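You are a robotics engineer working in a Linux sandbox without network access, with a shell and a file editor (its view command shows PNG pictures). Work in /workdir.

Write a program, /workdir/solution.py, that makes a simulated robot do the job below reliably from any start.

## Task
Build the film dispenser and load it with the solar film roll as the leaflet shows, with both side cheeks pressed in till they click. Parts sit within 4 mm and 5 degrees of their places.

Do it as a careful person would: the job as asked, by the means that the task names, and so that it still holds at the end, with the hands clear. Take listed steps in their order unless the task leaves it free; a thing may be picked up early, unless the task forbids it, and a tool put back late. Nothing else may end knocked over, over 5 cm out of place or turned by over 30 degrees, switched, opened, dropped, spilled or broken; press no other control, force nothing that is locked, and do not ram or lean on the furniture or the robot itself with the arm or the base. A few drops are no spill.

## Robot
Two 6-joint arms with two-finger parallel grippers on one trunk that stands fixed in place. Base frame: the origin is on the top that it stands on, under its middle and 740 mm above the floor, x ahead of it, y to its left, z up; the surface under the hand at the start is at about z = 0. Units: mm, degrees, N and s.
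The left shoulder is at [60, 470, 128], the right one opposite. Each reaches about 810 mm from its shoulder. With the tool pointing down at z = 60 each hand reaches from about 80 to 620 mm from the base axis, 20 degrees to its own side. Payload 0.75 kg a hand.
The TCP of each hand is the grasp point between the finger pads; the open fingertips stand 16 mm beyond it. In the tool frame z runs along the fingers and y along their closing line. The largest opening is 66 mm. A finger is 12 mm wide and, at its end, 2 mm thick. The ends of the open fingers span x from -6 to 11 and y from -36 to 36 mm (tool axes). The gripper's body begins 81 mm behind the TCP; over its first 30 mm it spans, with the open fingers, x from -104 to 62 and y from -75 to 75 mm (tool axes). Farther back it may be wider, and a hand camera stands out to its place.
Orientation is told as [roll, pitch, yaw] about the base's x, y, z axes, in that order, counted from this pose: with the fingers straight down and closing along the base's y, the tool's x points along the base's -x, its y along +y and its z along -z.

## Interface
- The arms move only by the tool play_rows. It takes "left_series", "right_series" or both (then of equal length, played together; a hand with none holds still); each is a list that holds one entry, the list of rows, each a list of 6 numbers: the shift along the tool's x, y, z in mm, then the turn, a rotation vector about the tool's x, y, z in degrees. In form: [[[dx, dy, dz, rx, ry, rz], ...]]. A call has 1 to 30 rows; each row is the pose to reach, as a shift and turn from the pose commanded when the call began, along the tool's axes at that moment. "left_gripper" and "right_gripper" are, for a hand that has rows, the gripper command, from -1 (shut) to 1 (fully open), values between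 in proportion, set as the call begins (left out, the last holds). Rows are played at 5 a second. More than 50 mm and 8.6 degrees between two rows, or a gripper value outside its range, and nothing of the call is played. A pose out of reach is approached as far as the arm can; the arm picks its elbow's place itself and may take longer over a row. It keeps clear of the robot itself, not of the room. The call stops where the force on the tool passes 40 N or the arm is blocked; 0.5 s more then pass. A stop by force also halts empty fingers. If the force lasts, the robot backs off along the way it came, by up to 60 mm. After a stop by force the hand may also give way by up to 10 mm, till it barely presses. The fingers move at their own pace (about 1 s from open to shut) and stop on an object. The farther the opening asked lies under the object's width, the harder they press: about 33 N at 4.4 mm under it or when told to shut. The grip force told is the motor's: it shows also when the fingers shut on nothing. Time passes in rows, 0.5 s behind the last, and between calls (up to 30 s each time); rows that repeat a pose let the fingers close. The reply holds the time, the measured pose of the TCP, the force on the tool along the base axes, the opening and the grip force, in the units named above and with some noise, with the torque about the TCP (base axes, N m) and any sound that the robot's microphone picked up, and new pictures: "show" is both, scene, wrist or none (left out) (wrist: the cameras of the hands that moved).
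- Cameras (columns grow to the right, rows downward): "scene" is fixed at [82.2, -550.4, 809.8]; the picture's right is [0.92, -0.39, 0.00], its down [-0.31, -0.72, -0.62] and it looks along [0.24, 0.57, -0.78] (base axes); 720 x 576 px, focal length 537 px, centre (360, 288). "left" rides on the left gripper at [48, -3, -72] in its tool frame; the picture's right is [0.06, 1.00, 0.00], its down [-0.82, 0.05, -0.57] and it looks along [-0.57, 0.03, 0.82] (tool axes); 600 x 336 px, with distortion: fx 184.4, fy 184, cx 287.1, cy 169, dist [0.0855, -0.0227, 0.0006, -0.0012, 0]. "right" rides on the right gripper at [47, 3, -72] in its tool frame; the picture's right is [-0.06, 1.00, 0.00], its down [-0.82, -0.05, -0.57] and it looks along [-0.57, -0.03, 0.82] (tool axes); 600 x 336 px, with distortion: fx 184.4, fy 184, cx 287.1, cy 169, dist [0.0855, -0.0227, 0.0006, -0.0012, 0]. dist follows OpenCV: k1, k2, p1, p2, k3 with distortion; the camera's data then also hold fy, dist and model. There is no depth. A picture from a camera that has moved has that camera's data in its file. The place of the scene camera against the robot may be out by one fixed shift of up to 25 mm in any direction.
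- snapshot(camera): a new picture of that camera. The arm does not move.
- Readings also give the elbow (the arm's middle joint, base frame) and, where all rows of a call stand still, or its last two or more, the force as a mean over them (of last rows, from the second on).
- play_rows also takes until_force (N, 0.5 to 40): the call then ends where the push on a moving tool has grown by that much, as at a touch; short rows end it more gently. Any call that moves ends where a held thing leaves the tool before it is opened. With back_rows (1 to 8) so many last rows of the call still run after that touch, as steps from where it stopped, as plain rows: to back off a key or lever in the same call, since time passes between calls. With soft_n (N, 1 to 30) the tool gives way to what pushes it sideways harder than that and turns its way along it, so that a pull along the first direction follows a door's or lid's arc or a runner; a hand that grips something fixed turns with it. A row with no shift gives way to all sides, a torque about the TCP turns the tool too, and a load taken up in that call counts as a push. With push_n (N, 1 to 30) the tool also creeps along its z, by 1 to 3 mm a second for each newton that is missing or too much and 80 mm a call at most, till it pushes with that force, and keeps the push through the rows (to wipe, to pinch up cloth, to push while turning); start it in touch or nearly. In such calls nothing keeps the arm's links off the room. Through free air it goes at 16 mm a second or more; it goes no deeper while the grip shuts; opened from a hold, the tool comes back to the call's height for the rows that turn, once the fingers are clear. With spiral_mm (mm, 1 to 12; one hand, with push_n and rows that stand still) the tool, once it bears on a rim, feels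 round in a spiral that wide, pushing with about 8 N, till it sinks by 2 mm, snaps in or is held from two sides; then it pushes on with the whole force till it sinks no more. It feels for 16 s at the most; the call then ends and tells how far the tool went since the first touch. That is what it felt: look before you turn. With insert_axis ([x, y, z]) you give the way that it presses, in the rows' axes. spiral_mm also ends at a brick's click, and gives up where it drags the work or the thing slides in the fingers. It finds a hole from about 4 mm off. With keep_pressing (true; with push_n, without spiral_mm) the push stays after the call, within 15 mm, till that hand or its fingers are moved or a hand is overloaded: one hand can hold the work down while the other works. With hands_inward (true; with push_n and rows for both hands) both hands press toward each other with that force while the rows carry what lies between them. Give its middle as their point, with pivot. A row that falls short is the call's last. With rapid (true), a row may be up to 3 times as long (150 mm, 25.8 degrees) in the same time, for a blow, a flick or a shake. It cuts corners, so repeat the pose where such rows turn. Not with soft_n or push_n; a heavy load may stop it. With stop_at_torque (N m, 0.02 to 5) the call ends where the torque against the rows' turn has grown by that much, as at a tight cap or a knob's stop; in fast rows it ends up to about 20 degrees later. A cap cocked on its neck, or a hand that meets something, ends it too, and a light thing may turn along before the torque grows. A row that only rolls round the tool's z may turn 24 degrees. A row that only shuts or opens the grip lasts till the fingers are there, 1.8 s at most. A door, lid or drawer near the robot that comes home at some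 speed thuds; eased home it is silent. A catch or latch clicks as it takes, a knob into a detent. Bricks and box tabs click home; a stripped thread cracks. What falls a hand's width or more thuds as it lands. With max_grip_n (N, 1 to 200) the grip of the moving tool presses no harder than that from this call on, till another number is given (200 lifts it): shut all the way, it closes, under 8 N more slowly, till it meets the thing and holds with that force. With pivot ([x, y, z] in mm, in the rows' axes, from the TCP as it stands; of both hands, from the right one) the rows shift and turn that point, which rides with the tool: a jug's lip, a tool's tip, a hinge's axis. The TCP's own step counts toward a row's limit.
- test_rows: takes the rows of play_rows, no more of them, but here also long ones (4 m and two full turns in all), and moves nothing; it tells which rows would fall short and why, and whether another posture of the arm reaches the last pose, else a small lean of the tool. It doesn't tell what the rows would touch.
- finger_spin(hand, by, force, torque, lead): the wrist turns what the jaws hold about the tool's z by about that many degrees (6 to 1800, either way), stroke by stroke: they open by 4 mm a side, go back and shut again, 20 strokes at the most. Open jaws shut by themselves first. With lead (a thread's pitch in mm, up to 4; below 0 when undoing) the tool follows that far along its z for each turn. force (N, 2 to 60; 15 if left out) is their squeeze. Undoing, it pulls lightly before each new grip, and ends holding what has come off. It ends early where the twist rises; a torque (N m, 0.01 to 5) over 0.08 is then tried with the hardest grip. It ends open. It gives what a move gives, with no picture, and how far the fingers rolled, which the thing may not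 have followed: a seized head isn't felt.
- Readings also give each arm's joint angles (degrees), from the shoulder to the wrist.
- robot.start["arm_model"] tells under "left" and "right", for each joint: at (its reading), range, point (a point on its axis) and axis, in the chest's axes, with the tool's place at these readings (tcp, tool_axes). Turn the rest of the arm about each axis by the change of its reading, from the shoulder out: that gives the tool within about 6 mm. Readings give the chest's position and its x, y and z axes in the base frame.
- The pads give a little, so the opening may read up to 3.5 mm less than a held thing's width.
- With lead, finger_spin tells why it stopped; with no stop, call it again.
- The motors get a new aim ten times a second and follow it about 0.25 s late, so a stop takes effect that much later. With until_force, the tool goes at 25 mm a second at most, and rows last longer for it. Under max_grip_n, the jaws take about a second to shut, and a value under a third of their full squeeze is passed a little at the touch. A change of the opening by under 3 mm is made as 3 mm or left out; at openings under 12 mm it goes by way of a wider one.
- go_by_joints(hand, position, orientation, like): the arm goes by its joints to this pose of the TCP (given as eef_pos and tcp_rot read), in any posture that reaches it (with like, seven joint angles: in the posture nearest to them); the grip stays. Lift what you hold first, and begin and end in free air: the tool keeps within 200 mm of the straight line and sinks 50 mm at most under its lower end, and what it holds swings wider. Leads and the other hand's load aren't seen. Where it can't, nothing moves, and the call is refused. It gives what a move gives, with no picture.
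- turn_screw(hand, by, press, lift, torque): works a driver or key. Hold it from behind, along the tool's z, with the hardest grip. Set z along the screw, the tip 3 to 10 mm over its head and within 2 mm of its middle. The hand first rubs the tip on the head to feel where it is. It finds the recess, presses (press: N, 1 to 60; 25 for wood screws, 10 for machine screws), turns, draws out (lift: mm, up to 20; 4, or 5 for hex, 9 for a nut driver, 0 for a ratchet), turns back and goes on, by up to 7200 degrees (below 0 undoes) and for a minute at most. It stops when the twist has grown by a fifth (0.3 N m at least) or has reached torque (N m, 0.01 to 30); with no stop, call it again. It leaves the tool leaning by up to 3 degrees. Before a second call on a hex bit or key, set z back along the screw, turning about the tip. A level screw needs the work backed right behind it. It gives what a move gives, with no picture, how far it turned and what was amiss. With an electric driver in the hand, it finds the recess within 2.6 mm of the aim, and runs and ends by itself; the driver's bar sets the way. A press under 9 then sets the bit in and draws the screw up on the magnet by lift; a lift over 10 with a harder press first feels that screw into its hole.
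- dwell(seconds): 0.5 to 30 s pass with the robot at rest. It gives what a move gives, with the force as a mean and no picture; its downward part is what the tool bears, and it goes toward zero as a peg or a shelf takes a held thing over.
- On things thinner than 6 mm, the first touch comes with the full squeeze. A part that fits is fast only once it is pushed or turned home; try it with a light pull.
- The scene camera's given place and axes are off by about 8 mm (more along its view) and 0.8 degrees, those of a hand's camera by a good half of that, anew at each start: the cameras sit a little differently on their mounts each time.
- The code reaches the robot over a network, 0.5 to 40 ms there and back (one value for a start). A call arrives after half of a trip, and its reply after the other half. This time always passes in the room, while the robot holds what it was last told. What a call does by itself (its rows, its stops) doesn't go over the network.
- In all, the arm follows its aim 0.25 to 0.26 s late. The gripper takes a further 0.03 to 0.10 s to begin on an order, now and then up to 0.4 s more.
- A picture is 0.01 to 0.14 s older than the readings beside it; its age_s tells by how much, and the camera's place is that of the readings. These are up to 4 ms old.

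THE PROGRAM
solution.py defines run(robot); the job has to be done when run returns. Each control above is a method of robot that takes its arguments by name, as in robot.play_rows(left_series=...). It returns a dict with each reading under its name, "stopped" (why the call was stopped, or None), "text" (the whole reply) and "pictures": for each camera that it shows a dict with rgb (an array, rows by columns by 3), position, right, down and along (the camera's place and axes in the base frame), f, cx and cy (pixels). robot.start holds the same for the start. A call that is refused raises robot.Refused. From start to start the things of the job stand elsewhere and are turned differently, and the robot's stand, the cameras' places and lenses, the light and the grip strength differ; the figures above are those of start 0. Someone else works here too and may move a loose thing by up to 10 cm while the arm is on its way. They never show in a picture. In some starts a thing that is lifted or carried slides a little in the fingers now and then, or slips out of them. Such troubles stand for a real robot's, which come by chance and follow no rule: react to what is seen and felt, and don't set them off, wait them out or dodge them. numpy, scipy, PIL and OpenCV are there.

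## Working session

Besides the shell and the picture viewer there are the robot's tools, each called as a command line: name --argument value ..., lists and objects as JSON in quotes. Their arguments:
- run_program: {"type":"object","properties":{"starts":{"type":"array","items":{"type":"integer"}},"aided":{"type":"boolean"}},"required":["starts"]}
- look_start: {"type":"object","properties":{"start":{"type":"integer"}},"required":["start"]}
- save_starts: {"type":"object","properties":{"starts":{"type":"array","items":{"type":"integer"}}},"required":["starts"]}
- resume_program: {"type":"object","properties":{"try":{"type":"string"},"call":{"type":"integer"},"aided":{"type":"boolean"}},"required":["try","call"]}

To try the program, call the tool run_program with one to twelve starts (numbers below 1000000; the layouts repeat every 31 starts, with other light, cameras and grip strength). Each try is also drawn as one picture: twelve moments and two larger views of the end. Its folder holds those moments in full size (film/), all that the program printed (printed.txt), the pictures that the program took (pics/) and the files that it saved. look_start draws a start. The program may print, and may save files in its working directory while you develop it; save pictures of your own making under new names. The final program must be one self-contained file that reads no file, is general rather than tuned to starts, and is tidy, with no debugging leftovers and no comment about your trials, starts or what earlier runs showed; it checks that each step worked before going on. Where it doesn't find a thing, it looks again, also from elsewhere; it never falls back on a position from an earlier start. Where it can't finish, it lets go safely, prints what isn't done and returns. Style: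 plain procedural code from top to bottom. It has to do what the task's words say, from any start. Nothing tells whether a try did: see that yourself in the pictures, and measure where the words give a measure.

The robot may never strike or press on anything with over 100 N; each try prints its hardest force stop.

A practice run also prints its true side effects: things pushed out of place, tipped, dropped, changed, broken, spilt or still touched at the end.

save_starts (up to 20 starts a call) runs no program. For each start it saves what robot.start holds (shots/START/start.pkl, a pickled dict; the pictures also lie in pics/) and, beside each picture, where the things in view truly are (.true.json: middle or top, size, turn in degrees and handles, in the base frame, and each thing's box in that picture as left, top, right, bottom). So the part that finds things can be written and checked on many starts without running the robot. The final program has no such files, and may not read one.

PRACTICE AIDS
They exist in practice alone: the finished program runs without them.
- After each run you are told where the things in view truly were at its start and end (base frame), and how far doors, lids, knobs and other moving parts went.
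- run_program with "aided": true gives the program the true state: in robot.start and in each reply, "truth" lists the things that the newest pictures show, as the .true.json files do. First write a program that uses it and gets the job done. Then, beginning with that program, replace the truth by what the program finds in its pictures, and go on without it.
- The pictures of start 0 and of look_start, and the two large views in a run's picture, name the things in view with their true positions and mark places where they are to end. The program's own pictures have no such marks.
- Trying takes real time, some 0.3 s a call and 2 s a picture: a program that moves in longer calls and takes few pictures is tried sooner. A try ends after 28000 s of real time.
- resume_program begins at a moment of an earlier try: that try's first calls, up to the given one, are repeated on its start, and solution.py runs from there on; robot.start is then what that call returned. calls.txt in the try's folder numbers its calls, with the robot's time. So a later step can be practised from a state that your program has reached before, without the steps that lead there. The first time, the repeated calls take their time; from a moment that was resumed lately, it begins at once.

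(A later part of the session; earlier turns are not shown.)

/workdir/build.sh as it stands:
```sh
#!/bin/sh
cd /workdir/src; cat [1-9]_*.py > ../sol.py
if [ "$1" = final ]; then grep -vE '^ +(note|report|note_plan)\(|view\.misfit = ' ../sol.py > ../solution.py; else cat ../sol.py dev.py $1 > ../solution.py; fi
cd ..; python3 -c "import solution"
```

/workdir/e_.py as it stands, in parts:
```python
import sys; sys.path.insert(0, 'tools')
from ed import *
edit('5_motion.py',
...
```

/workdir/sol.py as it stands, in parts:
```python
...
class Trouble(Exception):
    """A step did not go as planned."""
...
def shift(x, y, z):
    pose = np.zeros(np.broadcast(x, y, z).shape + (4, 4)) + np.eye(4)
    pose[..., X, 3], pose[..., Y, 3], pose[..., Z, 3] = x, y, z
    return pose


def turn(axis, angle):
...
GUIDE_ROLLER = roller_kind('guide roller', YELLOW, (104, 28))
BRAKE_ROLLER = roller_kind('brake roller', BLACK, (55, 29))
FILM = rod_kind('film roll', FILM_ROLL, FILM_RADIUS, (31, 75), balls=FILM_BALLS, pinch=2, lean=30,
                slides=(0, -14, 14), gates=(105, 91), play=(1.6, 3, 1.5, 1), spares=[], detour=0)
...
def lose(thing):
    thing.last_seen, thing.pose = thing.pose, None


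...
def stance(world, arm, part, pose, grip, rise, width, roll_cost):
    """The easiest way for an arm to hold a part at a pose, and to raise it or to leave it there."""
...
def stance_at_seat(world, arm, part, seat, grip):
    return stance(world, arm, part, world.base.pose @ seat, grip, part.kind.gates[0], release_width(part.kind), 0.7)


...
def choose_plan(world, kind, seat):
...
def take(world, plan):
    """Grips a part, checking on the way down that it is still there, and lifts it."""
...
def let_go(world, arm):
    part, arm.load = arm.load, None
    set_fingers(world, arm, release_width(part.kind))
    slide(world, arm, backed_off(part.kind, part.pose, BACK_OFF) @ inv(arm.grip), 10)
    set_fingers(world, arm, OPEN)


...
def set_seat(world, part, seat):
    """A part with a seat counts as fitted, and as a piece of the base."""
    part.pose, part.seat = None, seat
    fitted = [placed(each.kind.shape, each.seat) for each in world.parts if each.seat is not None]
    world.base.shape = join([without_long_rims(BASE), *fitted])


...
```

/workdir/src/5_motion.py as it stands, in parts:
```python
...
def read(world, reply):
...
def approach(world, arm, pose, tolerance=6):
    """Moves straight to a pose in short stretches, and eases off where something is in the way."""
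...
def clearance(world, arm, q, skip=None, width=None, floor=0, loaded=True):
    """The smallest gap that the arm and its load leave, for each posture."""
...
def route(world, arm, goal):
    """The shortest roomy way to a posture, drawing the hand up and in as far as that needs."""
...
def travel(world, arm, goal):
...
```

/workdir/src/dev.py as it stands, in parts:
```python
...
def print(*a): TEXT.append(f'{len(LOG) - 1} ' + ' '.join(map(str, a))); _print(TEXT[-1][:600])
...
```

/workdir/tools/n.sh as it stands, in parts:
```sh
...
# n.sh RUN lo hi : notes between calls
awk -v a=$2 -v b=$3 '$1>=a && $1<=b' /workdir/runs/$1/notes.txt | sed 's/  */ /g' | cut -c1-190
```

```bash
cd /workdir && cat > src/x_knock.py <<'E'
# fault injection: lay the brake roller with its tip under the guide roller / dislodge the guide roller; always inspect
RNG = []; DONE = []
def rng(world):
    if not RNG: RNG.append(np.random.default_rng(int(abs(world.robot.start['left_eef_pos'][0] * 10 + world.robot.start['right_eef_pos'][1] * 1000))))
    return RNG[0]
_put_in = put_in
def put_in(world, arm):
    part = arm.load
    if part.kind is BRAKE_ROLLER and not DONE:
        DONE.append('tried')
        for _ in range(40):
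            x, yaw, depth = rng(world).uniform((-70, -25, 0), (70, 25, 25))
            pose = world.base.pose @ shift(x, -57.4 + depth, 21.5) @ turn(Z, 90 + yaw) @ shift(-135, 0, 0)
            out = pose @ shift(-55, 0, 0)
            a = stance(world, arm, part, out, arm.grip, 80, 30, 0.7); b = a and stance(world, arm, part, pose, arm.grip, 1, 30, 0.7)
            if a and b and np.allclose(a.turn, b.turn) and route(world, arm, a.postures[2]) is not None and clearance(world, arm, a.postures[0]) > 0:
                travel(world, arm, a.postures[2])
                with suppress(Blocked):
                    approach(world, arm, out @ a.turn @ inv(arm.grip))
                    approach(world, arm, pose @ a.turn @ inv(arm.grip))
                let_go(world, arm); lose(part); DONE.append('under')
                raise Trouble(f'INJECTED tip under {x:.0f} {yaw:.0f} {depth:.0f}')
    return _put_in(world, arm)
_install = install
def install(world, kind, seat):
    mishaps = _install(world, kind, seat)
    if kind is BRAKE_ROLLER and 'under' not in DONE and 'knock' not in DONE:
        DONE.append('knock')
        part = next(p for p in world.parts if p.kind is GUIDE_ROLLER); own = part.seat
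        set_seat(world, part, None); part.pose = world.base.pose @ own
        try:
            plan = choose_plan(world, GUIDE_ROLLER, own); arm = plan.arm
            take(world, plan)
            side, yaw, tilt = rng(world).choice((-1, 1)), rng(world).uniform(-4, 5), 5
            pose = world.base.pose @ own @ shift(side * 128, 0, 3) @ turn(Z, -side * (3 + yaw)) @ turn(Y, side * tilt) @ shift(-side * 128, 0, 0)
            leave = stance_at_seat(world, arm, part, own, arm.grip)
            with suppress(Blocked):
                approach(world, arm, shift(0, 0, 30) @ pose @ leave.turn @ inv(arm.grip))
                approach(world, arm, pose @ leave.turn @ inv(arm.grip))
            let_go(world, arm)
            print('INJECTED knock', side, round(yaw))
        except Trouble as t: print('injection failed', t)
        set_seat(world, part, own)
    return mishaps + (len(DONE) < 3 and not DONE.append('x') if kind is BRAKE_ROLLER else kind is FILM or kind is GUIDE_ROLLER and not DONE and not RNG and bool(rng(world)))
E
./build.sh x_knock.py
```

```text
(no output)
```

```bash
cd /workdir && python3 - <<'E'
s=open('src/x_knock.py').read()
i=s.index('    return mishaps + (len')
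s=s[:i]+"    return mishaps + (sys._getframe(1).f_locals['rounds'] == 3)\n"
s=s.replace("RNG = []; DONE = []","import sys\nRNG = []; DONE = []")
open('src/x_knock.py','w').write(s)
E
./build.sh x_knock.py
```

```text
(no output)
```

run_program --starts '[0,1,2,3,4,5,6,15]' --aided true

```text
start 0: the program ran to its end; ended at 1168 s after 456 calls; force stops 0; side effects: none; picture: runs/046_start0/film.png
truly, at the start (base frame, mm): dispenser base middle [275.0, -67.0, 12.0], turned 173.0 degrees; carrying roller middle [218.0, 287.0, 11.0], turned -92.0 degrees; guide roller middle [313.0, 300.0, 20.0], turned -90.0 degrees; brake roller middle [368.0, 300.0, 20.0], turned -90.0 degrees; carrying roller middle [423.0, 300.0, 20.0], turned -90.0 degrees; solar film roll middle [178.0, -311.0, 34.0], turned 160.0 degrees; side cheek middle [405.0, -275.0, 69.0], turned -90.0 degrees; side cheek middle [405.0, -345.0, 69.0], turned -90.0 degrees; dispenser leaflet middle [597.0, -6.0, 133.0], turned -85.0 degrees
truly, at the end (base frame, mm): dispenser base middle [275.0, -67.0, 12.0], turned 173.0 degrees; carrying roller middle [277.0, -47.0, 43.0], turned 173.0 degrees; guide roller middle [282.0, -10.0, 43.0], turned -7.0 degrees; brake roller middle [273.0, -69.0, 111.0], turned 173.0 degrees; carrying roller middle [270.0, -92.0, 43.0], turned 173.0 degrees; solar film roll middle [274.0, -69.0, 73.0], turned 173.0 degrees; side cheek middle [401.0, -85.0, 69.0], turned -7.0 degrees; side cheek middle [147.0, -54.0, 69.0], turned -7.0 degrees; roller wax tub middle [650.0, 530.0, 45.0], turned -72.0 degrees; core plug box middle [660.0, -540.0, 26.0], turned -99.0 degrees
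394 While fitting the brake roller: INJECTED tip under -1 -4 8.
456 The dispenser is built and loaded.
456 calls 457 pictures 128 cpu 199 time 1168.1

start 1: the program ran to its end; ended at 1272 s after 504 calls; force stops 0; side effects: none; picture: runs/046_start1/film.png
truly, at the start (base frame, mm): dispenser base middle [369.0, -68.0, 12.0], turned -86.0 degrees; carrying roller middle [151.0, 168.0, 11.0], turned -116.0 degrees; guide roller middle [363.0, 250.0, 20.0], turned -90.0 degrees; brake roller middle [418.0, 250.0, 20.0], turned -90.0 degrees; carrying roller middle [581.0, 291.0, 11.0], turned -104.0 degrees; solar film roll middle [295.0, -380.0, 36.0], turned -90.0 degrees; side cheek middle [455.0, -325.0, 69.0], turned -90.0 degrees; side cheek middle [455.0, -395.0, 69.0], turned -90.0 degrees; dispenser leaflet middle [667.0, -77.0, 133.0], turned -88.0 degrees
truly, at the end (base frame, mm): dispenser base middle [369.0, -68.0, 12.0], turned -86.0 degrees; carrying roller middle [395.0, -68.0, 43.0], turned -86.0 degrees; guide roller middle [312.0, -71.0, 43.0], turned 94.0 degrees; brake roller middle [372.0, -68.0, 111.0], turned 94.0 degrees; carrying roller middle [349.0, -70.0, 43.0], turned 94.0 degrees; solar film roll middle [372.0, -68.0, 73.0], turned -86.0 degrees; side cheek middle [364.0, 60.0, 69.0], turned 94.0 degrees; side cheek middle [380.0, -196.0, 69.0], turned 94.0 degrees; roller wax tub middle [700.0, 480.0, 45.0], turned -72.0 degrees
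429 While fitting the brake roller: INJECTED tip under -68 24 8.
504 The dispenser is built and loaded.
504 calls 505 pictures 138 cpu 222 time 1272.1

start 2: the program ran to its end; ended at 1397 s after 575 calls; force stops 0; side effects: none; picture: runs/046_start2/film.png
truly, at the start (base frame, mm): dispenser base middle [334.0, -65.0, 12.0], turned 20.0 degrees; carrying roller middle [146.0, 220.0, 11.0], turned -58.0 degrees; guide roller middle [363.0, 250.0, 20.0], turned -90.0 degrees; brake roller middle [418.0, 250.0, 20.0], turned -90.0 degrees; carrying roller middle [473.0, 250.0, 20.0], turned -90.0 degrees; solar film roll middle [295.0, -380.0, 36.0], turned -90.0 degrees; side cheek middle [455.0, -325.0, 69.0], turned -90.0 degrees; side cheek middle [455.0, -395.0, 69.0], turned -90.0 degrees; dispenser leaflet middle [654.0, -83.0, 133.0], turned -88.0 degrees
truly, at the end (base frame, mm): dispenser base middle [334.0, -65.0, 12.0], turned 20.0 degrees; carrying roller middle [325.0, -42.0, 43.0], turned -160.0 degrees; guide roller middle [355.0, -119.0, 43.0], turned -160.0 degrees; brake roller middle [335.0, -62.0, 111.0], turned 20.0 degrees; carrying roller middle [342.0, -84.0, 43.0], turned -160.0 degrees; solar film roll middle [335.0, -63.0, 74.0], turned -160.0 degrees; side cheek middle [213.0, -106.0, 69.0], turned -160.0 degrees; side cheek middle [454.0, -20.0, 69.0], turned -160.0 degrees; roller wax tub middle [700.0, 480.0, 45.0], turned -72.0 degrees
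205 While fitting the carrying roller: the carrying roller is not where it was.
338 While fitting the guide roller: the right hand has no clear way.
508 INJECTED knock -1 0
575 The dispenser is built and loaded.
575 calls 576 pictures 165 cpu 254 time 1396.5

start 3: the program ran to its end; ended at 1317 s after 509 calls; force stops 0; side effects: none; picture: runs/046_start3/film.png
truly, at the start (base frame, mm): dispenser base middle [210.0, 1.0, 12.0], turned 88.0 degrees; carrying roller middle [208.0, 350.0, 20.0], turned -90.0 degrees; guide roller middle [263.0, 350.0, 20.0], turned -90.0 degrees; brake roller middle [445.0, 310.0, 11.0], turned -91.0 degrees; carrying roller middle [373.0, 350.0, 20.0], turned -90.0 degrees; solar film roll middle [121.0, -264.0, 34.0], turned 7.0 degrees; side cheek middle [355.0, -225.0, 69.0], turned -90.0 degrees; side cheek middle [355.0, -295.0, 69.0], turned -90.0 degrees; dispenser leaflet middle [575.0, 15.0, 133.0], turned -91.0 degrees; roller wax tub middle [600.0, 580.0, 45.0], turned -72.0 degrees
truly, at the end (base frame, mm): dispenser base middle [210.0, 1.0, 12.0], turned 88.0 degrees; carrying roller middle [185.0, 4.0, 43.0], turned 88.0 degrees; guide roller middle [267.0, -3.0, 43.0], turned 88.0 degrees; brake roller middle [207.0, 3.0, 111.0], turned 88.0 degrees; carrying roller middle [230.0, 2.0, 43.0], turned 88.0 degrees; solar film roll middle [207.0, 1.0, 73.0], turned 88.0 degrees; side cheek middle [203.0, -127.0, 69.0], turned -92.0 degrees; side cheek middle [211.0, 129.0, 69.0], turned -92.0 degrees; roller wax tub middle [600.0, 580.0, 45.0], turned -72.0 degrees; core plug box middle [610.0, -490.0, 26.0], turned -99.0 degrees
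442 INJECTED knock -1 3
509 The dispenser is built and loaded.
509 calls 510 pictures 143 cpu 261 time 1317.2

start 4: the program ran to its end; ended at 1303 s after 499 calls; force stops 0; side effects: none; picture: runs/046_start4/film.png
truly, at the start (base frame, mm): dispenser base middle [374.0, -94.0, 12.0], turned -96.0 degrees; carrying roller middle [154.0, 234.0, 11.0], turned 99.0 degrees; guide roller middle [363.0, 250.0, 20.0], turned -90.0 degrees; brake roller middle [418.0, 250.0, 20.0], turned -90.0 degrees; carrying roller middle [473.0, 250.0, 20.0], turned -90.0 degrees; solar film roll middle [512.0, -472.0, 27.0], turned -9.0 degrees; side cheek middle [455.0, -325.0, 69.0], turned -90.0 degrees; side cheek middle [455.0, -395.0, 69.0], turned -90.0 degrees; dispenser leaflet middle [635.0, 12.0, 133.0], turned -79.0 degrees
truly, at the end (base frame, mm): dispenser base middle [374.0, -94.0, 12.0], turned -96.0 degrees; carrying roller middle [355.0, -91.0, 43.0], turned 84.0 degrees; guide roller middle [316.0, -90.0, 43.0], turned 84.0 degrees; brake roller middle [377.0, -95.0, 111.0], turned -96.0 degrees; carrying roller middle [399.0, -97.0, 43.0], turned -96.0 degrees; solar film roll middle [377.0, -94.0, 74.0], turned 84.0 degrees; side cheek middle [390.0, 33.0, 69.0], turned -96.0 degrees; side cheek middle [363.0, -222.0, 69.0], turned 84.0 degrees
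390 While fitting the brake roller: INJECTED tip under -1 18 11.
409 While fitting the brake roller: the brake roller is not where it was.
430 While fitting the brake roller: the brake roller is not where it was.
499 The dispenser is built and loaded.
499 calls 500 pictures 138 cpu 215 time 1303.3

start 5: the program ran to its end; ended at 1352 s after 525 calls; force stops 0; side effects: none; picture: runs/046_start5/film.png
truly, at the start (base frame, mm): dispenser base middle [363.0, -103.0, 12.0], turned -84.0 degrees; carrying roller middle [184.0, 156.0, 11.0], turned 93.0 degrees; guide roller middle [363.0, 250.0, 20.0], turned -90.0 degrees; brake roller middle [418.0, 250.0, 20.0], turned -90.0 degrees; carrying roller middle [547.0, 282.0, 11.0], turned 101.0 degrees; solar film roll middle [126.0, -153.0, 27.0], turned 108.0 degrees; side cheek middle [455.0, -325.0, 69.0], turned -90.0 degrees; side cheek middle [455.0, -395.0, 69.0], turned -90.0 degrees; dispenser leaflet middle [664.0, -104.0, 133.0], turned -92.0 degrees
truly, at the end (base frame, mm): dispenser base middle [363.0, -103.0, 12.0], turned -84.0 degrees; carrying roller middle [388.0, -98.0, 43.0], turned 97.0 degrees; guide roller middle [306.0, -111.0, 43.0], turned 97.0 degrees; brake roller middle [366.0, -102.0, 111.0], turned 96.0 degrees; carrying roller middle [343.0, -105.0, 43.0], turned 96.0 degrees; solar film roll middle [366.0, -103.0, 74.0], turned -84.0 degrees; side cheek middle [351.0, 25.0, 69.0], turned -84.0 degrees; side cheek middle [380.0, -229.0, 69.0], turned 97.0 degrees; roller wax tub middle [700.0, 480.0, 45.0], turned -72.0 degrees
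419 While fitting the brake roller: the left hand was stopped: stopped in row 9 (left hand): the held thing left the tool; the commanded pose is now the measured one.
457 While fitting the brake roller: INJECTED tip under -55 19 18.
525 The dispenser is built and loaded.
525 calls 526 pictures 144 cpu 231 time 1352.3

start 6: the program ran to its end; ended at 1223 s after 481 calls; force stops 0; side effects: none; picture: runs/046_start6/film.png
truly, at the start (base frame, mm): dispenser base middle [412.0, -75.0, 12.0], turned -86.0 degrees; carrying roller middle [193.0, 128.0, 11.0], turned -76.0 degrees; guide roller middle [363.0, 250.0, 20.0], turned -90.0 degrees; brake roller middle [418.0, 250.0, 20.0], turned -90.0 degrees; carrying roller middle [522.0, 305.0, 16.0], turned 71.0 degrees; solar film roll middle [197.0, -350.0, 33.0], turned 175.0 degrees; side cheek middle [455.0, -325.0, 69.0], turned -90.0 degrees; side cheek middle [455.0, -395.0, 69.0], turned -90.0 degrees; core plug box middle [710.0, -590.0, 26.0], turned -99.0 degrees; dispenser leaflet middle [648.0, -110.0, 133.0], turned -91.0 degrees
truly, at the end (base frame, mm): dispenser base middle [412.0, -75.0, 12.0], turned -86.0 degrees; carrying roller middle [437.0, -74.0, 43.0], turned -86.0 degrees; guide roller middle [354.0, -77.0, 43.0], turned 94.0 degrees; brake roller middle [415.0, -75.0, 111.0], turned 94.0 degrees; carrying roller middle [392.0, -78.0, 43.0], turned -86.0 degrees; solar film roll middle [414.0, -74.0, 73.0], turned 94.0 degrees; side cheek middle [422.0, -203.0, 69.0], turned 94.0 degrees; side cheek middle [406.0, 53.0, 69.0], turned -86.0 degrees; roller wax tub middle [700.0, 480.0, 45.0], turned -72.0 degrees
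404 While fitting the brake roller: INJECTED tip under -60 -20 16.
481 The dispenser is built and loaded.
481 calls 482 pictures 130 cpu 206 time 1223.0

start 15: the program ran to its end; ended at 1311 s after 521 calls; force stops 0; side effects: none; picture: runs/046_start15/film.png
truly, at the start (base frame, mm): dispenser base middle [298.0, -184.0, 12.0], turned -7.0 degrees; carrying roller middle [172.0, 144.0, 11.0], turned -78.0 degrees; guide roller middle [313.0, 200.0, 20.0], turned -90.0 degrees; brake roller middle [368.0, 200.0, 20.0], turned -90.0 degrees; carrying roller middle [491.0, 260.0, 11.0], turned -86.0 degrees; solar film roll middle [245.0, -430.0, 36.0], turned -90.0 degrees; side cheek middle [405.0, -375.0, 69.0], turned -90.0 degrees; side cheek middle [405.0, -445.0, 69.0], turned -90.0 degrees; dispenser leaflet middle [612.0, -121.0, 133.0], turned -90.0 degrees
truly, at the end (base frame, mm): dispenser base middle [298.0, -184.0, 12.0], turned -7.0 degrees; carrying roller middle [297.0, -204.0, 43.0], turned 173.0 degrees; guide roller middle [292.0, -241.0, 43.0], turned 173.0 degrees; brake roller middle [296.0, -182.0, 111.0], turned 173.0 degrees; carrying roller middle [299.0, -159.0, 43.0], turned -7.0 degrees; solar film roll middle [299.0, -182.0, 73.0], turned 173.0 degrees; side cheek middle [171.0, -166.0, 69.0], turned 173.0 degrees; side cheek middle [425.0, -197.0, 69.0], turned -7.0 degrees; roller wax tub middle [650.0, 430.0, 45.0], turned -72.0 degrees; core plug box middle [660.0, -640.0, 26.0], turned -99.0 degrees
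433 While fitting the brake roller: INJECTED tip under 42 -4 8.
463 While fitting the brake roller: the right hand was stopped: stopped in row 11 (right hand): the held thing left the tool; the commanded pose is now the measured one.
521 The dispenser is built and loaded.
521 calls 522 pictures 142 cpu 224 time 1310.8
```

```bash
cd /workdir && for s in 0 1 2 3 4 5 6 15; do echo "== $s"; grep -E "sits (carr|guide|brake)|draw out|INJ|While|PLAN (guide|brake)" runs/046_start$s/notes.txt | sed 's/  */ /g' | cut -c1-70 | tr '\n' ';'; echo; grep -E "locate (carr|guide)" runs/046_start$s/notes.txt | awk '$1>150' | sed 's/  */ /g' | cut -c1-125; done
```

```text
== 0
 194 sits carrying roller 1.1; 239 sits carrying roller 0.7; 249 sits carrying roller 3.0; 249 PLAN guide roller left 0 lean/slide/roll 0 0 0 ; 296 sits guide roller 1.4; 307 sits carrying roller 2.5; 317 sits carrying roller 2.9; 371 sits guide roller 2.5; 371 PLAN brake roller left 15 lean/slide/roll 10 0 0 ;394 While fitting the brake roller: INJECTED tip under -1 -4 8.; 404 PLAN brake roller left 15 lean/slide/roll 10 0 0 ; 446 sits brake roller 1.5; 456 sits guide roller 2.6;
 247 locate carrying roller 3 | 267.0 -90.0 45.0 n258 sh0.99 su0.99 | 267.0 -90.0 45.0 n258 sh0.99 su0.99 | 267.0 -90.0 45.0 
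 305 locate carrying roller 3 | 268.0 -90.0 45.0 n288 sh0.98 su0.98 | 268.0 -90.0 45.0 n288 sh0.98 su0.98 | 268.0 -90.0 45.0 
 316 locate carrying roller 3 | 273.0 -47.0 45.0 n280 sh0.96 su0.91 | 273.0 -47.0 45.0 n280 sh0.96 su0.91 | 273.0 -47.0 45.0 
 370 locate guide roller 3 | 278.0 -10.0 44.0 n214 sh0.99 su0.91 | 278.0 -10.0 44.0 n214 sh0.99 su0.91 | 278.0 -10.0 44.0 n21
 455 locate guide roller 3 | 278.0 -10.0 44.0 n204 sh0.99 su0.93 | 278.0 -10.0 44.0 n204 sh0.99 su0.93 | 278.0 -10.0 44.0 n20
== 1
 218 sits carrying roller 1.3; 269 sits carrying roller 1.9; 280 sits carrying roller 3.6; 280 PLAN guide roller left 14 lean/slide/roll 20 0 0 ; 332 sits guide roller 0.9; 341 sits carrying roller 3.2; 351 sits carrying roller 3.5; 405 sits guide roller 1.6; 405 PLAN brake roller left 21 lean/slide/roll 30 0 0 ;429 While fitting the brake roller: INJECTED tip under -68 24 8.; 441 PLAN brake roller right 0 lean/slide/roll 0 0 0 ; 453 draw out -105; 493 sits brake roller 1.6; 504 sits guide roller 2.3;
 278 locate carrying roller 3 | 397.0 -66.0 45.0 n297 sh1.00 su1.00 | 397.0 -66.0 45.0 n297 sh1.00 su1.00 | 397.0 -66.0 45.0 
 339 locate carrying roller 3 | 351.0 -67.0 45.0 n242 sh1.00 su1.00 | 351.0 -67.0 45.0 n242 sh1.00 su1.00 | 351.0 -67.0 45.0 
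 350 locate carrying roller 3 | 397.0 -66.0 45.0 n262 sh0.99 su0.99 | 397.0 -66.0 45.0 n262 sh0.99 su0.99 | 397.0 -66.0 45.0 
 404 locate guide roller 3 | 314.0 -69.0 44.0 n305 sh1.00 su1.00 | 314.0 -69.0 44.0 n305 sh1.00 su1.00 | 314.0 -69.0 44.0 n30
 502 locate guide roller 3 | 315.0 -69.0 45.0 n211 sh1.00 su1.00 | 315.0 -69.0 45.0 n211 sh1.00 su1.00 | 315.0 -69.0 45.0 n21
== 2
 202 sits carrying roller 1.4;205 While fitting the carrying roller: the carrying roller is not wher; 267 sits carrying roller 2.0; 278 sits carrying roller 4.4; 278 PLAN guide roller left 40 lean/slide/roll 0 0 0 SPARE; 325 PLAN guide roller right -992 lean/slide/roll 0 0 0 ;338 While fitting the guide roller: the right hand has no clear way.; 377 sits guide roller 0.8; 386 sits carrying roller 3.7; 395 sits carrying roller 2.9; 444 sits guide roller 1.9; 444 PLAN brake roller left 24 lean/slide/roll 0 0 0 ; 488 sits brake roller 1.0;508 INJECTED knock -1 0; 520 PLAN guide roller right -952 lean/slide/roll 0 0 18 ; 575 sits guide roller 2.0;
 214 locate carrying roller 3 | 49.0 221.0 13.0 n249 sh0.97 su0.78 | -86.0 245.0 11.0 n74 sh0.56 su0.51 | 311.0 -4.0 41.0 n7 
 276 locate carrying roller 3 | 340.0 -84.0 45.0 n233 sh0.97 su0.98 | 340.0 -84.0 45.0 n233 sh0.97 su0.98 | 340.0 -84.0 44.0 
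 384 locate carrying roller 3 | 339.0 -84.0 45.0 n296 sh0.98 su0.98 | 339.0 -84.0 45.0 n296 sh0.98 su0.98 | 339.0 -84.0 45.0 
 394 locate carrying roller 3 | 322.0 -44.0 45.0 n274 sh0.97 su0.96 | 322.0 -44.0 45.0 n274 sh0.97 su0.96 | 322.0 -44.0 45.0 
 442 locate guide roller 3 | 350.0 -121.0 44.0 n283 sh0.99 su0.99 | 350.0 -121.0 44.0 n283 sh0.99 su0.99 | 350.0 -120.0 44.0 
 519 locate guide roller 3 | 353.0 -112.0 59.0 n274 sh1.00 su1.00 | 353.0 -112.0 59.0 n274 sh1.00 su1.00 | 353.0 -112.0 59.0 
== 3
 194 sits carrying roller 1.8; 238 sits carrying roller 1.7; 249 sits carrying roller 1.9; 249 PLAN guide roller left 0 lean/slide/roll 0 0 0 ; 300 sits guide roller 1.1; 311 sits carrying roller 2.8; 322 sits carrying roller 3.5; 378 sits guide roller 1.8; 378 PLAN brake roller left 0 lean/slide/roll 0 0 0 ; 423 sits brake roller 3.7;442 INJECTED knock -1 3; 454 PLAN guide roller right -926 lean/slide/roll 0 -20 24 ; 509 sits guide roller 3.3;
 247 locate carrying roller 3 | 235.0 -1.0 44.0 n288 sh0.95 su0.83 | 235.0 -1.0 45.0 n286 sh0.94 su0.82 | 235.0 -1.0 45.0 n28
 310 locate carrying roller 3 | 235.0 -1.0 44.0 n294 sh0.97 su0.97 | 235.0 -1.0 45.0 n293 sh0.97 su0.97 | 235.0 -1.0 45.0 n29
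 320 locate carrying roller 3 | 192.0 1.0 44.0 n275 sh0.99 su0.99 | 192.0 2.0 45.0 n274 sh0.99 su0.99 | 192.0 2.0 45.0 n274 s
 377 locate guide roller 3 | 274.0 -3.0 44.0 n291 sh0.99 su0.98 | 274.0 -3.0 44.0 n291 sh0.99 su0.98 | 274.0 -3.0 44.0 n291 s
 453 locate guide roller 3 | 262.0 -2.0 54.0 n242 sh0.97 su0.96 | 262.0 -2.0 54.0 n242 sh0.97 su0.96 | 262.0 -3.0 54.0 n235 s
== 4
 192 sits carrying roller 0.9; 236 sits carrying roller 2.1; 247 sits carrying roller 2.1; 247 PLAN guide roller left 18 lean/slide/roll 20 0 0 ; 292 sits guide roller 0.6; 302 sits carrying roller 3.4; 311 sits carrying roller 2.8; 365 sits guide roller 2.9; 365 PLAN brake roller left 28 lean/slide/roll 40 0 0 ;390 While fitting the brake roller: INJECTED tip under -1 18 11.; 403 PLAN brake roller right 0 lean/slide/roll 0 0 0 ;409 While fitting the brake roller: the brake roller is not where it w; 423 PLAN brake roller right 17 lean/slide/roll 10 -20 0 ;430 While fitting the brake roller: the brake roller is not where it w; 444 PLAN brake roller right 18 lean/slide/roll 0 20 0 ; 455 draw out 105; 487 sits brake roller 1.5; 499 sits guide roller 2.6;
 245 locate carrying roller 3 | 394.0 -97.0 44.0 n294 sh0.98 su0.98 | 395.0 -97.0 45.0 n295 sh0.98 su0.96 | 395.0 -97.0 45.0 
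 300 locate carrying roller 3 | 394.0 -97.0 45.0 n280 sh0.98 su0.98 | 394.0 -97.0 45.0 n280 sh0.98 su0.98 | 394.0 -97.0 44.0 
 309 locate carrying roller 3 | 351.0 -91.0 45.0 n250 sh0.84 su0.82 | 351.0 -91.0 45.0 n250 sh0.84 su0.82 | 351.0 -91.0 45.0 
 364 locate guide roller 3 | 313.0 -87.0 45.0 n291 sh1.00 su1.00 | 313.0 -87.0 45.0 n291 sh1.00 su1.00 | 312.0 -87.0 45.0 n28
 497 locate guide roller 3 | 311.0 -89.0 44.0 n281 sh1.00 su1.00 | 311.0 -89.0 44.0 n281 sh1.00 su1.00 | 311.0 -89.0 44.0 n28
== 5
 201 sits carrying roller 1.0; 259 sits carrying roller 1.4; 269 sits carrying roller 3.4; 269 PLAN guide roller left 20 lean/slide/roll 25 0 0 ; 320 sits guide roller 1.0; 332 sits carrying roller 3.2; 341 sits carrying roller 3.9; 408 sits guide roller 2.3; 408 PLAN brake roller left 26 lean/slide/roll 35 0 0 ;419 While fitting the brake roller: the left hand was stopped: stopped; 432 PLAN brake roller left 26 lean/slide/roll 35 0 0 ;457 While fitting the brake roller: INJECTED tip under -55 19 18.; 468 PLAN brake roller right 0 lean/slide/roll 0 0 0 ; 480 draw out -100; 514 sits brake roller 1.3; 525 sits guide roller 3.9;
 267 locate carrying roller 3 | 384.0 -96.0 44.0 n280 sh0.99 su0.99 | 384.0 -96.0 45.0 n280 sh0.99 su0.99 | 384.0 -96.0 45.0 
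 330 locate carrying roller 3 | 384.0 -97.0 45.0 n260 sh1.00 su0.99 | 384.0 -97.0 45.0 n260 sh1.00 su0.99 | 384.0 -97.0 44.0 
 340 locate carrying roller 3 | 339.0 -103.0 44.0 n260 sh1.00 su1.00 | 339.0 -103.0 44.0 n260 sh1.00 su1.00 | 339.0 -103.0 44
 406 locate guide roller 3 | 303.0 -108.0 44.0 n290 sh1.00 su1.00 | 303.0 -108.0 44.0 n290 sh1.00 su1.00 | 303.0 -108.0 44.0 
 523 locate guide roller 3 | 303.0 -109.0 45.0 n248 sh1.00 su1.00 | 303.0 -109.0 45.0 n248 sh1.00 su1.00 | 303.0 -109.0 45.0 
== 6
 197 sits carrying roller 2.6; 248 sits carrying roller 1.0; 259 sits carrying roller 3.7; 259 PLAN guide roller left 22 lean/slide/roll 25 0 0 ; 303 sits guide roller 1.2; 314 sits carrying roller 4.0; 324 sits carrying roller 3.2; 379 sits guide roller 2.2; 379 PLAN brake roller left 31 lean/slide/roll 45 0 0 ;404 While fitting the brake roller: INJECTED tip under -60 -20 16.; 417 PLAN brake roller right 4 lean/slide/roll 0 0 0 ; 430 draw out 100; 471 sits brake roller 1.3; 481 sits guide roller 3.3;
 258 locate carrying roller 3 | 449.0 -75.0 45.0 n284 sh0.99 su0.99 | 449.0 -75.0 45.0 n284 sh0.99 su0.99 | 449.0 -75.0 46.0 
 312 locate carrying roller 3 | 449.0 -74.0 45.0 n267 sh1.00 su0.93 | 449.0 -74.0 45.0 n267 sh1.00 su0.93 | 449.0 -74.0 45.0 
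 322 locate carrying roller 3 | 405.0 -78.0 45.0 n315 sh0.99 su0.99 | 405.0 -78.0 45.0 n315 sh0.99 su0.99 | 405.0 -78.0 45.0 
 378 locate guide roller 3 | 367.0 -78.0 45.0 n276 sh1.00 su1.00 | 367.0 -78.0 45.0 n276 sh1.00 su1.00 | 367.0 -78.0 45.0 n27
 479 locate guide roller 3 | 367.0 -77.0 44.0 n311 sh1.00 su1.00 | 367.0 -77.0 44.0 n311 sh1.00 su1.00 | 367.0 -77.0 44.0 n31
== 15
 197 sits carrying roller 1.3; 245 sits carrying roller 1.0; 255 sits carrying roller 3.5; 255 PLAN guide roller right 50 lean/slide/roll 45 0 0 ; 308 sits guide roller 1.2; 319 sits carrying roller 4.0; 329 sits carrying roller 2.4; 405 sits guide roller 3.1; 405 PLAN brake roller right 63 lean/slide/roll 40 -40 -6 ;433 While fitting the brake roller: INJECTED tip under 42 -4 8.; 445 PLAN brake roller right 0 lean/slide/roll 0 0 0 ; 458 draw out 115;463 While fitting the brake roller: the right hand was stopped: stoppe; 475 PLAN brake roller right -1000 lean/slide/roll 0 0 0 ; 510 sits brake roller 1.9; 521 sits guide roller 2.5;
 253 locate carrying roller 3 | 294.0 -206.0 45.0 n267 sh0.97 su0.92 | 294.0 -206.0 45.0 n267 sh0.97 su0.92 | 292.0 -206.0 44
 317 locate carrying roller 3 | 294.0 -207.0 45.0 n267 sh0.98 su0.98 | 294.0 -207.0 45.0 n267 sh0.98 su0.98 | 294.0 -207.0 45
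 328 locate carrying roller 3 | 296.0 -162.0 45.0 n275 sh0.99 su0.99 | 296.0 -162.0 45.0 n275 sh0.99 su0.99 | 296.0 -162.0 45
 403 locate guide roller 3 | 289.0 -243.0 45.0 n296 sh0.98 su0.86 | 289.0 -243.0 45.0 n296 sh0.98 su0.86 | 289.0 -243.0 45.0 
 519 locate guide roller 3 | 288.0 -243.0 45.0 n306 sh1.00 su1.00 | 288.0 -243.0 45.0 n306 sh1.00 su1.00 | 288.0 -243.0 45.0 
```

```bash
cd /workdir && ./build.sh final && awk 'length>120{print FILENAME": "FNR}' solution.py; grep -nE "note\(|report\(|fmt|truth|misfit =|pickle|open\(" solution.py; python3 -m pyflakes solution.py 2>/dev/null; wc -l solution.py; md5sum solution.py; cp solution.py keep_047.py; sed -n '/^def fitted_rods/,/^def let_go/p;/^def set_seat/,$p' solution.py; cat tools/meas.py | head -40
```

```text
1554:def lies_open(world, part):
1564:            if own_seat is not seat and lies_open(world, part):
1589 solution.py
5e5ec09e4e1db82433d7396479eb233c  solution.py
def fitted_rods(world):
    return [part for part in world.parts if part.kind.round and part.seat is not None]


def draw_out(world, arm):
    """A rod with an end under a fitted one would lever that out if lifted. So it is drawn clear lengthwise."""
    pose, along = arm.load.pose, np.arange(-140, 141, 5)
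    above = apply(inv(world.base.pose) @ shift(0, 0, np.arange(10, 61, 10)) @ pose, np.outer(along, (1, 0, 0)))
    covered = [x for rod in fitted_rods(world)
               for x in along[distance_to(placed(rod.shape, rod.seat), above).min(0) < 6]]
    if covered and min(covered) * max(covered) > 0:
        nearest = min(covered, key=abs)
        with suppress(Blocked):
            approach(world, arm, pose @ shift(nearest - 155 * np.sign(nearest), 0, 0) @ inv(arm.grip))


def take(world, plan):
    """Grips a part, checking on the way down that it is still there, and lifts it."""
    arm, part, kind = plan.arm, plan.part, plan.part.kind

    def over_part(height):
        return backed_off(kind, part.pose @ plan.take.turn, height) @ inv(plan.grip)

    part.failed_plans.append(plan)
    travel(world, arm, plan.take.postures[-1])
    try:
        settle(world, arm, over_part(BACK_OFF), 2)
        check_place(world, arm, part)
        set_fingers(world, arm, approach_width(kind))
        settle(world, arm, over_part(42), 1.2)
        check_place(world, arm, part)
        approach(world, arm, over_part(0), 8.5)
        check_place(world, arm, part)
        set_fingers(world, arm, 0)
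        if not holds(arm, kind):
            raise Trouble(f'the fingers missed the {kind.name}')
    except Trouble:
        lose(part)
        raise
    part.failed_plans.pop()
    offset = unstep(inv(plan.grip) @ inv(tool_pose(arm)) @ part.pose @ plan.take.turn) * (1, 0, 1, 0, 1, 0)
    arm.load, arm.grip, arm.source, part.shape = part, plan.grip @ step(offset), tool_pose(arm), kind.shape
    arm.goal, arm.setbacks, part.pose = plan.seat, 0, tool_pose(arm) @ arm.grip
    if kind.round:
        draw_out(world, arm)
    slide(world, arm, shift(0, 0, BACK_OFF) @ tool_pose(arm), 10)


def let_go(world, arm):
def set_seat(world, part, seat):
    """A part with a seat counts as fitted, and as a piece of the base."""
    part.pose, part.seat = None, seat
    fitted = [placed(each.kind.shape, each.seat) for each in world.parts if each.seat is not None]
    world.base.shape = join([without_long_rims(BASE), *fitted])


def install(world, kind, seat):
    """Brings a part of the kind into the seat, beginning anew after each mishap. Gives the number of mishaps."""
    parts, mishaps = [part for part in world.parts if part.kind is kind and part.seat is None], 0
    for _ in range(ATTEMPTS):
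        try:
            withdraw(world)
            world.floor = HIGH_FLOOR
            if world.base.pose is None:
                find_again(world, world.base)
            for part in parts:
                if part.pose is None and not part.clicked:
                    find_again(world, part, [seat, *kind.spares] if kind.round else [seat])
            world.floor = LOW_FLOOR
            for part in parts:
                if part.clicked or kind.round and sits_in(world, part, seat):
                    set_seat(world, part, seat)
                    return mishaps
            arm = next((arm for arm in world.arms if arm.load), None)
            if arm:
                arm.setbacks += 1
            if arm and arm.setbacks > 2 and kind.round:
                put_back(world, arm)
                continue
            if not arm:
                plan = choose_plan(world, kind, seat)
                arm = plan.arm
                take(world, plan)
            put_in(world, arm)
        except Trouble as trouble:
            mishaps += 1
            print(f'While fitting the {kind.name}: {trouble}.')
    raise Trouble(f'the {kind.name} could not be fitted')


def lies_open(world, part):
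    offsets = [(other.seat - part.seat)[:3, 3] for other in fitted_rods(world)]
    return not any(abs(y) < FILM_RADIUS and z > 0 for _, y, z in offsets)


def complete(world, kind, seat, rounds=3):
    """Fits a part. A mishap may have knocked out other rods, so then those are found anew, and refitted if need be."""
    if install(world, kind, seat) and rounds:
        for part in fitted_rods(world):
            own_seat = part.seat
            if own_seat is not seat and lies_open(world, part):
                set_seat(world, part, None)
                part.last_seen = world.base.pose @ own_seat
                complete(world, part.kind, own_seat, rounds - 1)


def run(robot):
    world = new_world(robot)
    try:
        get_bearings(world)
        for kind, seats in STEPS:
            supply = [part.pose[:3, 3] for part in world.parts if part.kind is kind and part.pose is not None]
            shoulder = SHOULDERS['right' if supply and supply[0][Y] < 0 else 'left']
            for seat in sorted(seats, key=lambda seat: -norm((world.base.pose @ seat)[:3, 3] - shoulder)):
                complete(world, kind, seat)
        print('The dispenser is built and loaded.')
    except Trouble as trouble:
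        left_over = ', '.join(part.kind.name for part in world.parts if part.seat is None)
        print(f'Giving up, because {trouble}. Not fitted: {left_over}.')
        for arm in world.arms:
            with suppress(Trouble):
                withdraw(world)
                if arm.load:
                    put_back(world, arm)
        with suppress(Trouble):
            withdraw(world)
import numpy as np, sys
# base; carrying, guide, brake, carrying, film, cheek, cheek : x,y,z,yaw
D = {
200:[(241,-30,12,87),(261,-29,43,87),(299,-31,43,87),(238,-30,111,87),(216,-28,43,87),(239,-29,73,-93),(244,98,69,-93),(233,-158,69,-93)],
201:[(298,-184,12,-7),(297,-204,43,173),(291,-241,43,173),(298,-181,111,173),(300,-159,43,-7),(299,-182,74,173),(171,-166,69,173),(425,-197,69,-7)],
202:[(321,-77,12,-76),(302,-83,43,104),(265,-90,43,104),(324,-78,111,104),(346,-71,43,104),(324,-76,74,-76),(292,48,69,-76),(355,-200,69,-76)],
203:[(269,-50,12,-170),(273,-75,43,10),(260,6,43,-170),(271,-52,111,-170),(267,-30,43,10),(269,-53,73,10),(143,-75,69,10),(396,-30,69,-170)],
204:[(309,-25,12,-176),(309,-4,43,4),(306,33,43,5),(308,-27,111,-176),(310,-50,43,-176),(310,-27,73,-176),(437,-17,69,4),(182,-37,69,5)],
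205:[(250,-70,12,4),(249,-45,43,-176),(253,-128,43,-176),(250,-68,111,-176),(249,-90,43,4),(249,-68,74,4),(377,-58,69,-176),(122,-77,69,4)],
206:[(338,-128,12,-86),(318,-129,43,94),(281,-132,43,-86),(340,-126,111,-86),(363,-124,43,-86),(340,-129,73,94),(350,-256,69,94),(330,0,69,-86)],
207:[(255,-68,12,11),(251,-43,43,11),(267,-123,43,-169),(254,-66,111,-169),(257,-88,43,-169),(254,-66,73,-169),(128,-89,69,-169),(380,-42,69,-169)],
208:[(256,-196,12,-174),(260,-221,43,6),(248,-140,43,6),(255,-199,111,-173),(253,-176,43,6),(255,-199,73,6),(129,-213,69,7),(383,-184,69,6)],
209:[(308,116,12,-85),(332,117,43,95),(251,109,43,95),(311,115,112,95),(289,114,43,-85),(311,115,74,-85),(299,243,69,-85),(322,-12,69,-84)],
210:[(402,-114,12,108),(378,-122,43,-72),(456,-96,43,-72),(400,-114,111,108),(421,-107,43,-72),(400,-115,74,-72),(439,-237,69,-72),(360,7,69,-72)],
211:[(317,-20,12,-90),(297,-20,43,90),(261,-20,43,-90),(319,-21,111,90),(343,-22,43,-90),(320,-19,73,-90),(320,-148,69,90),(320,108,69,-90)],
}
car=[(0,2.6+s*22,42.8) for s in(-1,1)]; ch=[(s*128.3,2.6,69) for s in(-1,1)]
places=[car,[(0,2.6-60,42.8)],[(0,2.6,111.6)],car,[(0,2.6,73.7)],ch,ch]
for k,(b,*P) in D.items():
    a=np.radians(b[3]); R=np.array([[np.cos(a),np.sin(a)],[-np.sin(a),np.cos(a)]])
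    out=[];ang=[];ax=[]
    for p,pl in zip(P,places):
        v=np.r_[R@(np.array(p[:2])-b[:2]),p[2]]
        d=min((v-np.array(q) for q in pl),key=np.linalg.norm); out.append(np.linalg.norm(d)); ax.append(d[0])
        ang.append(abs((p[3]-b[3]+90)%180-90))
    print(k,np.round(out,1),'along',np.round(ax,1),'deg',max(ang))
```

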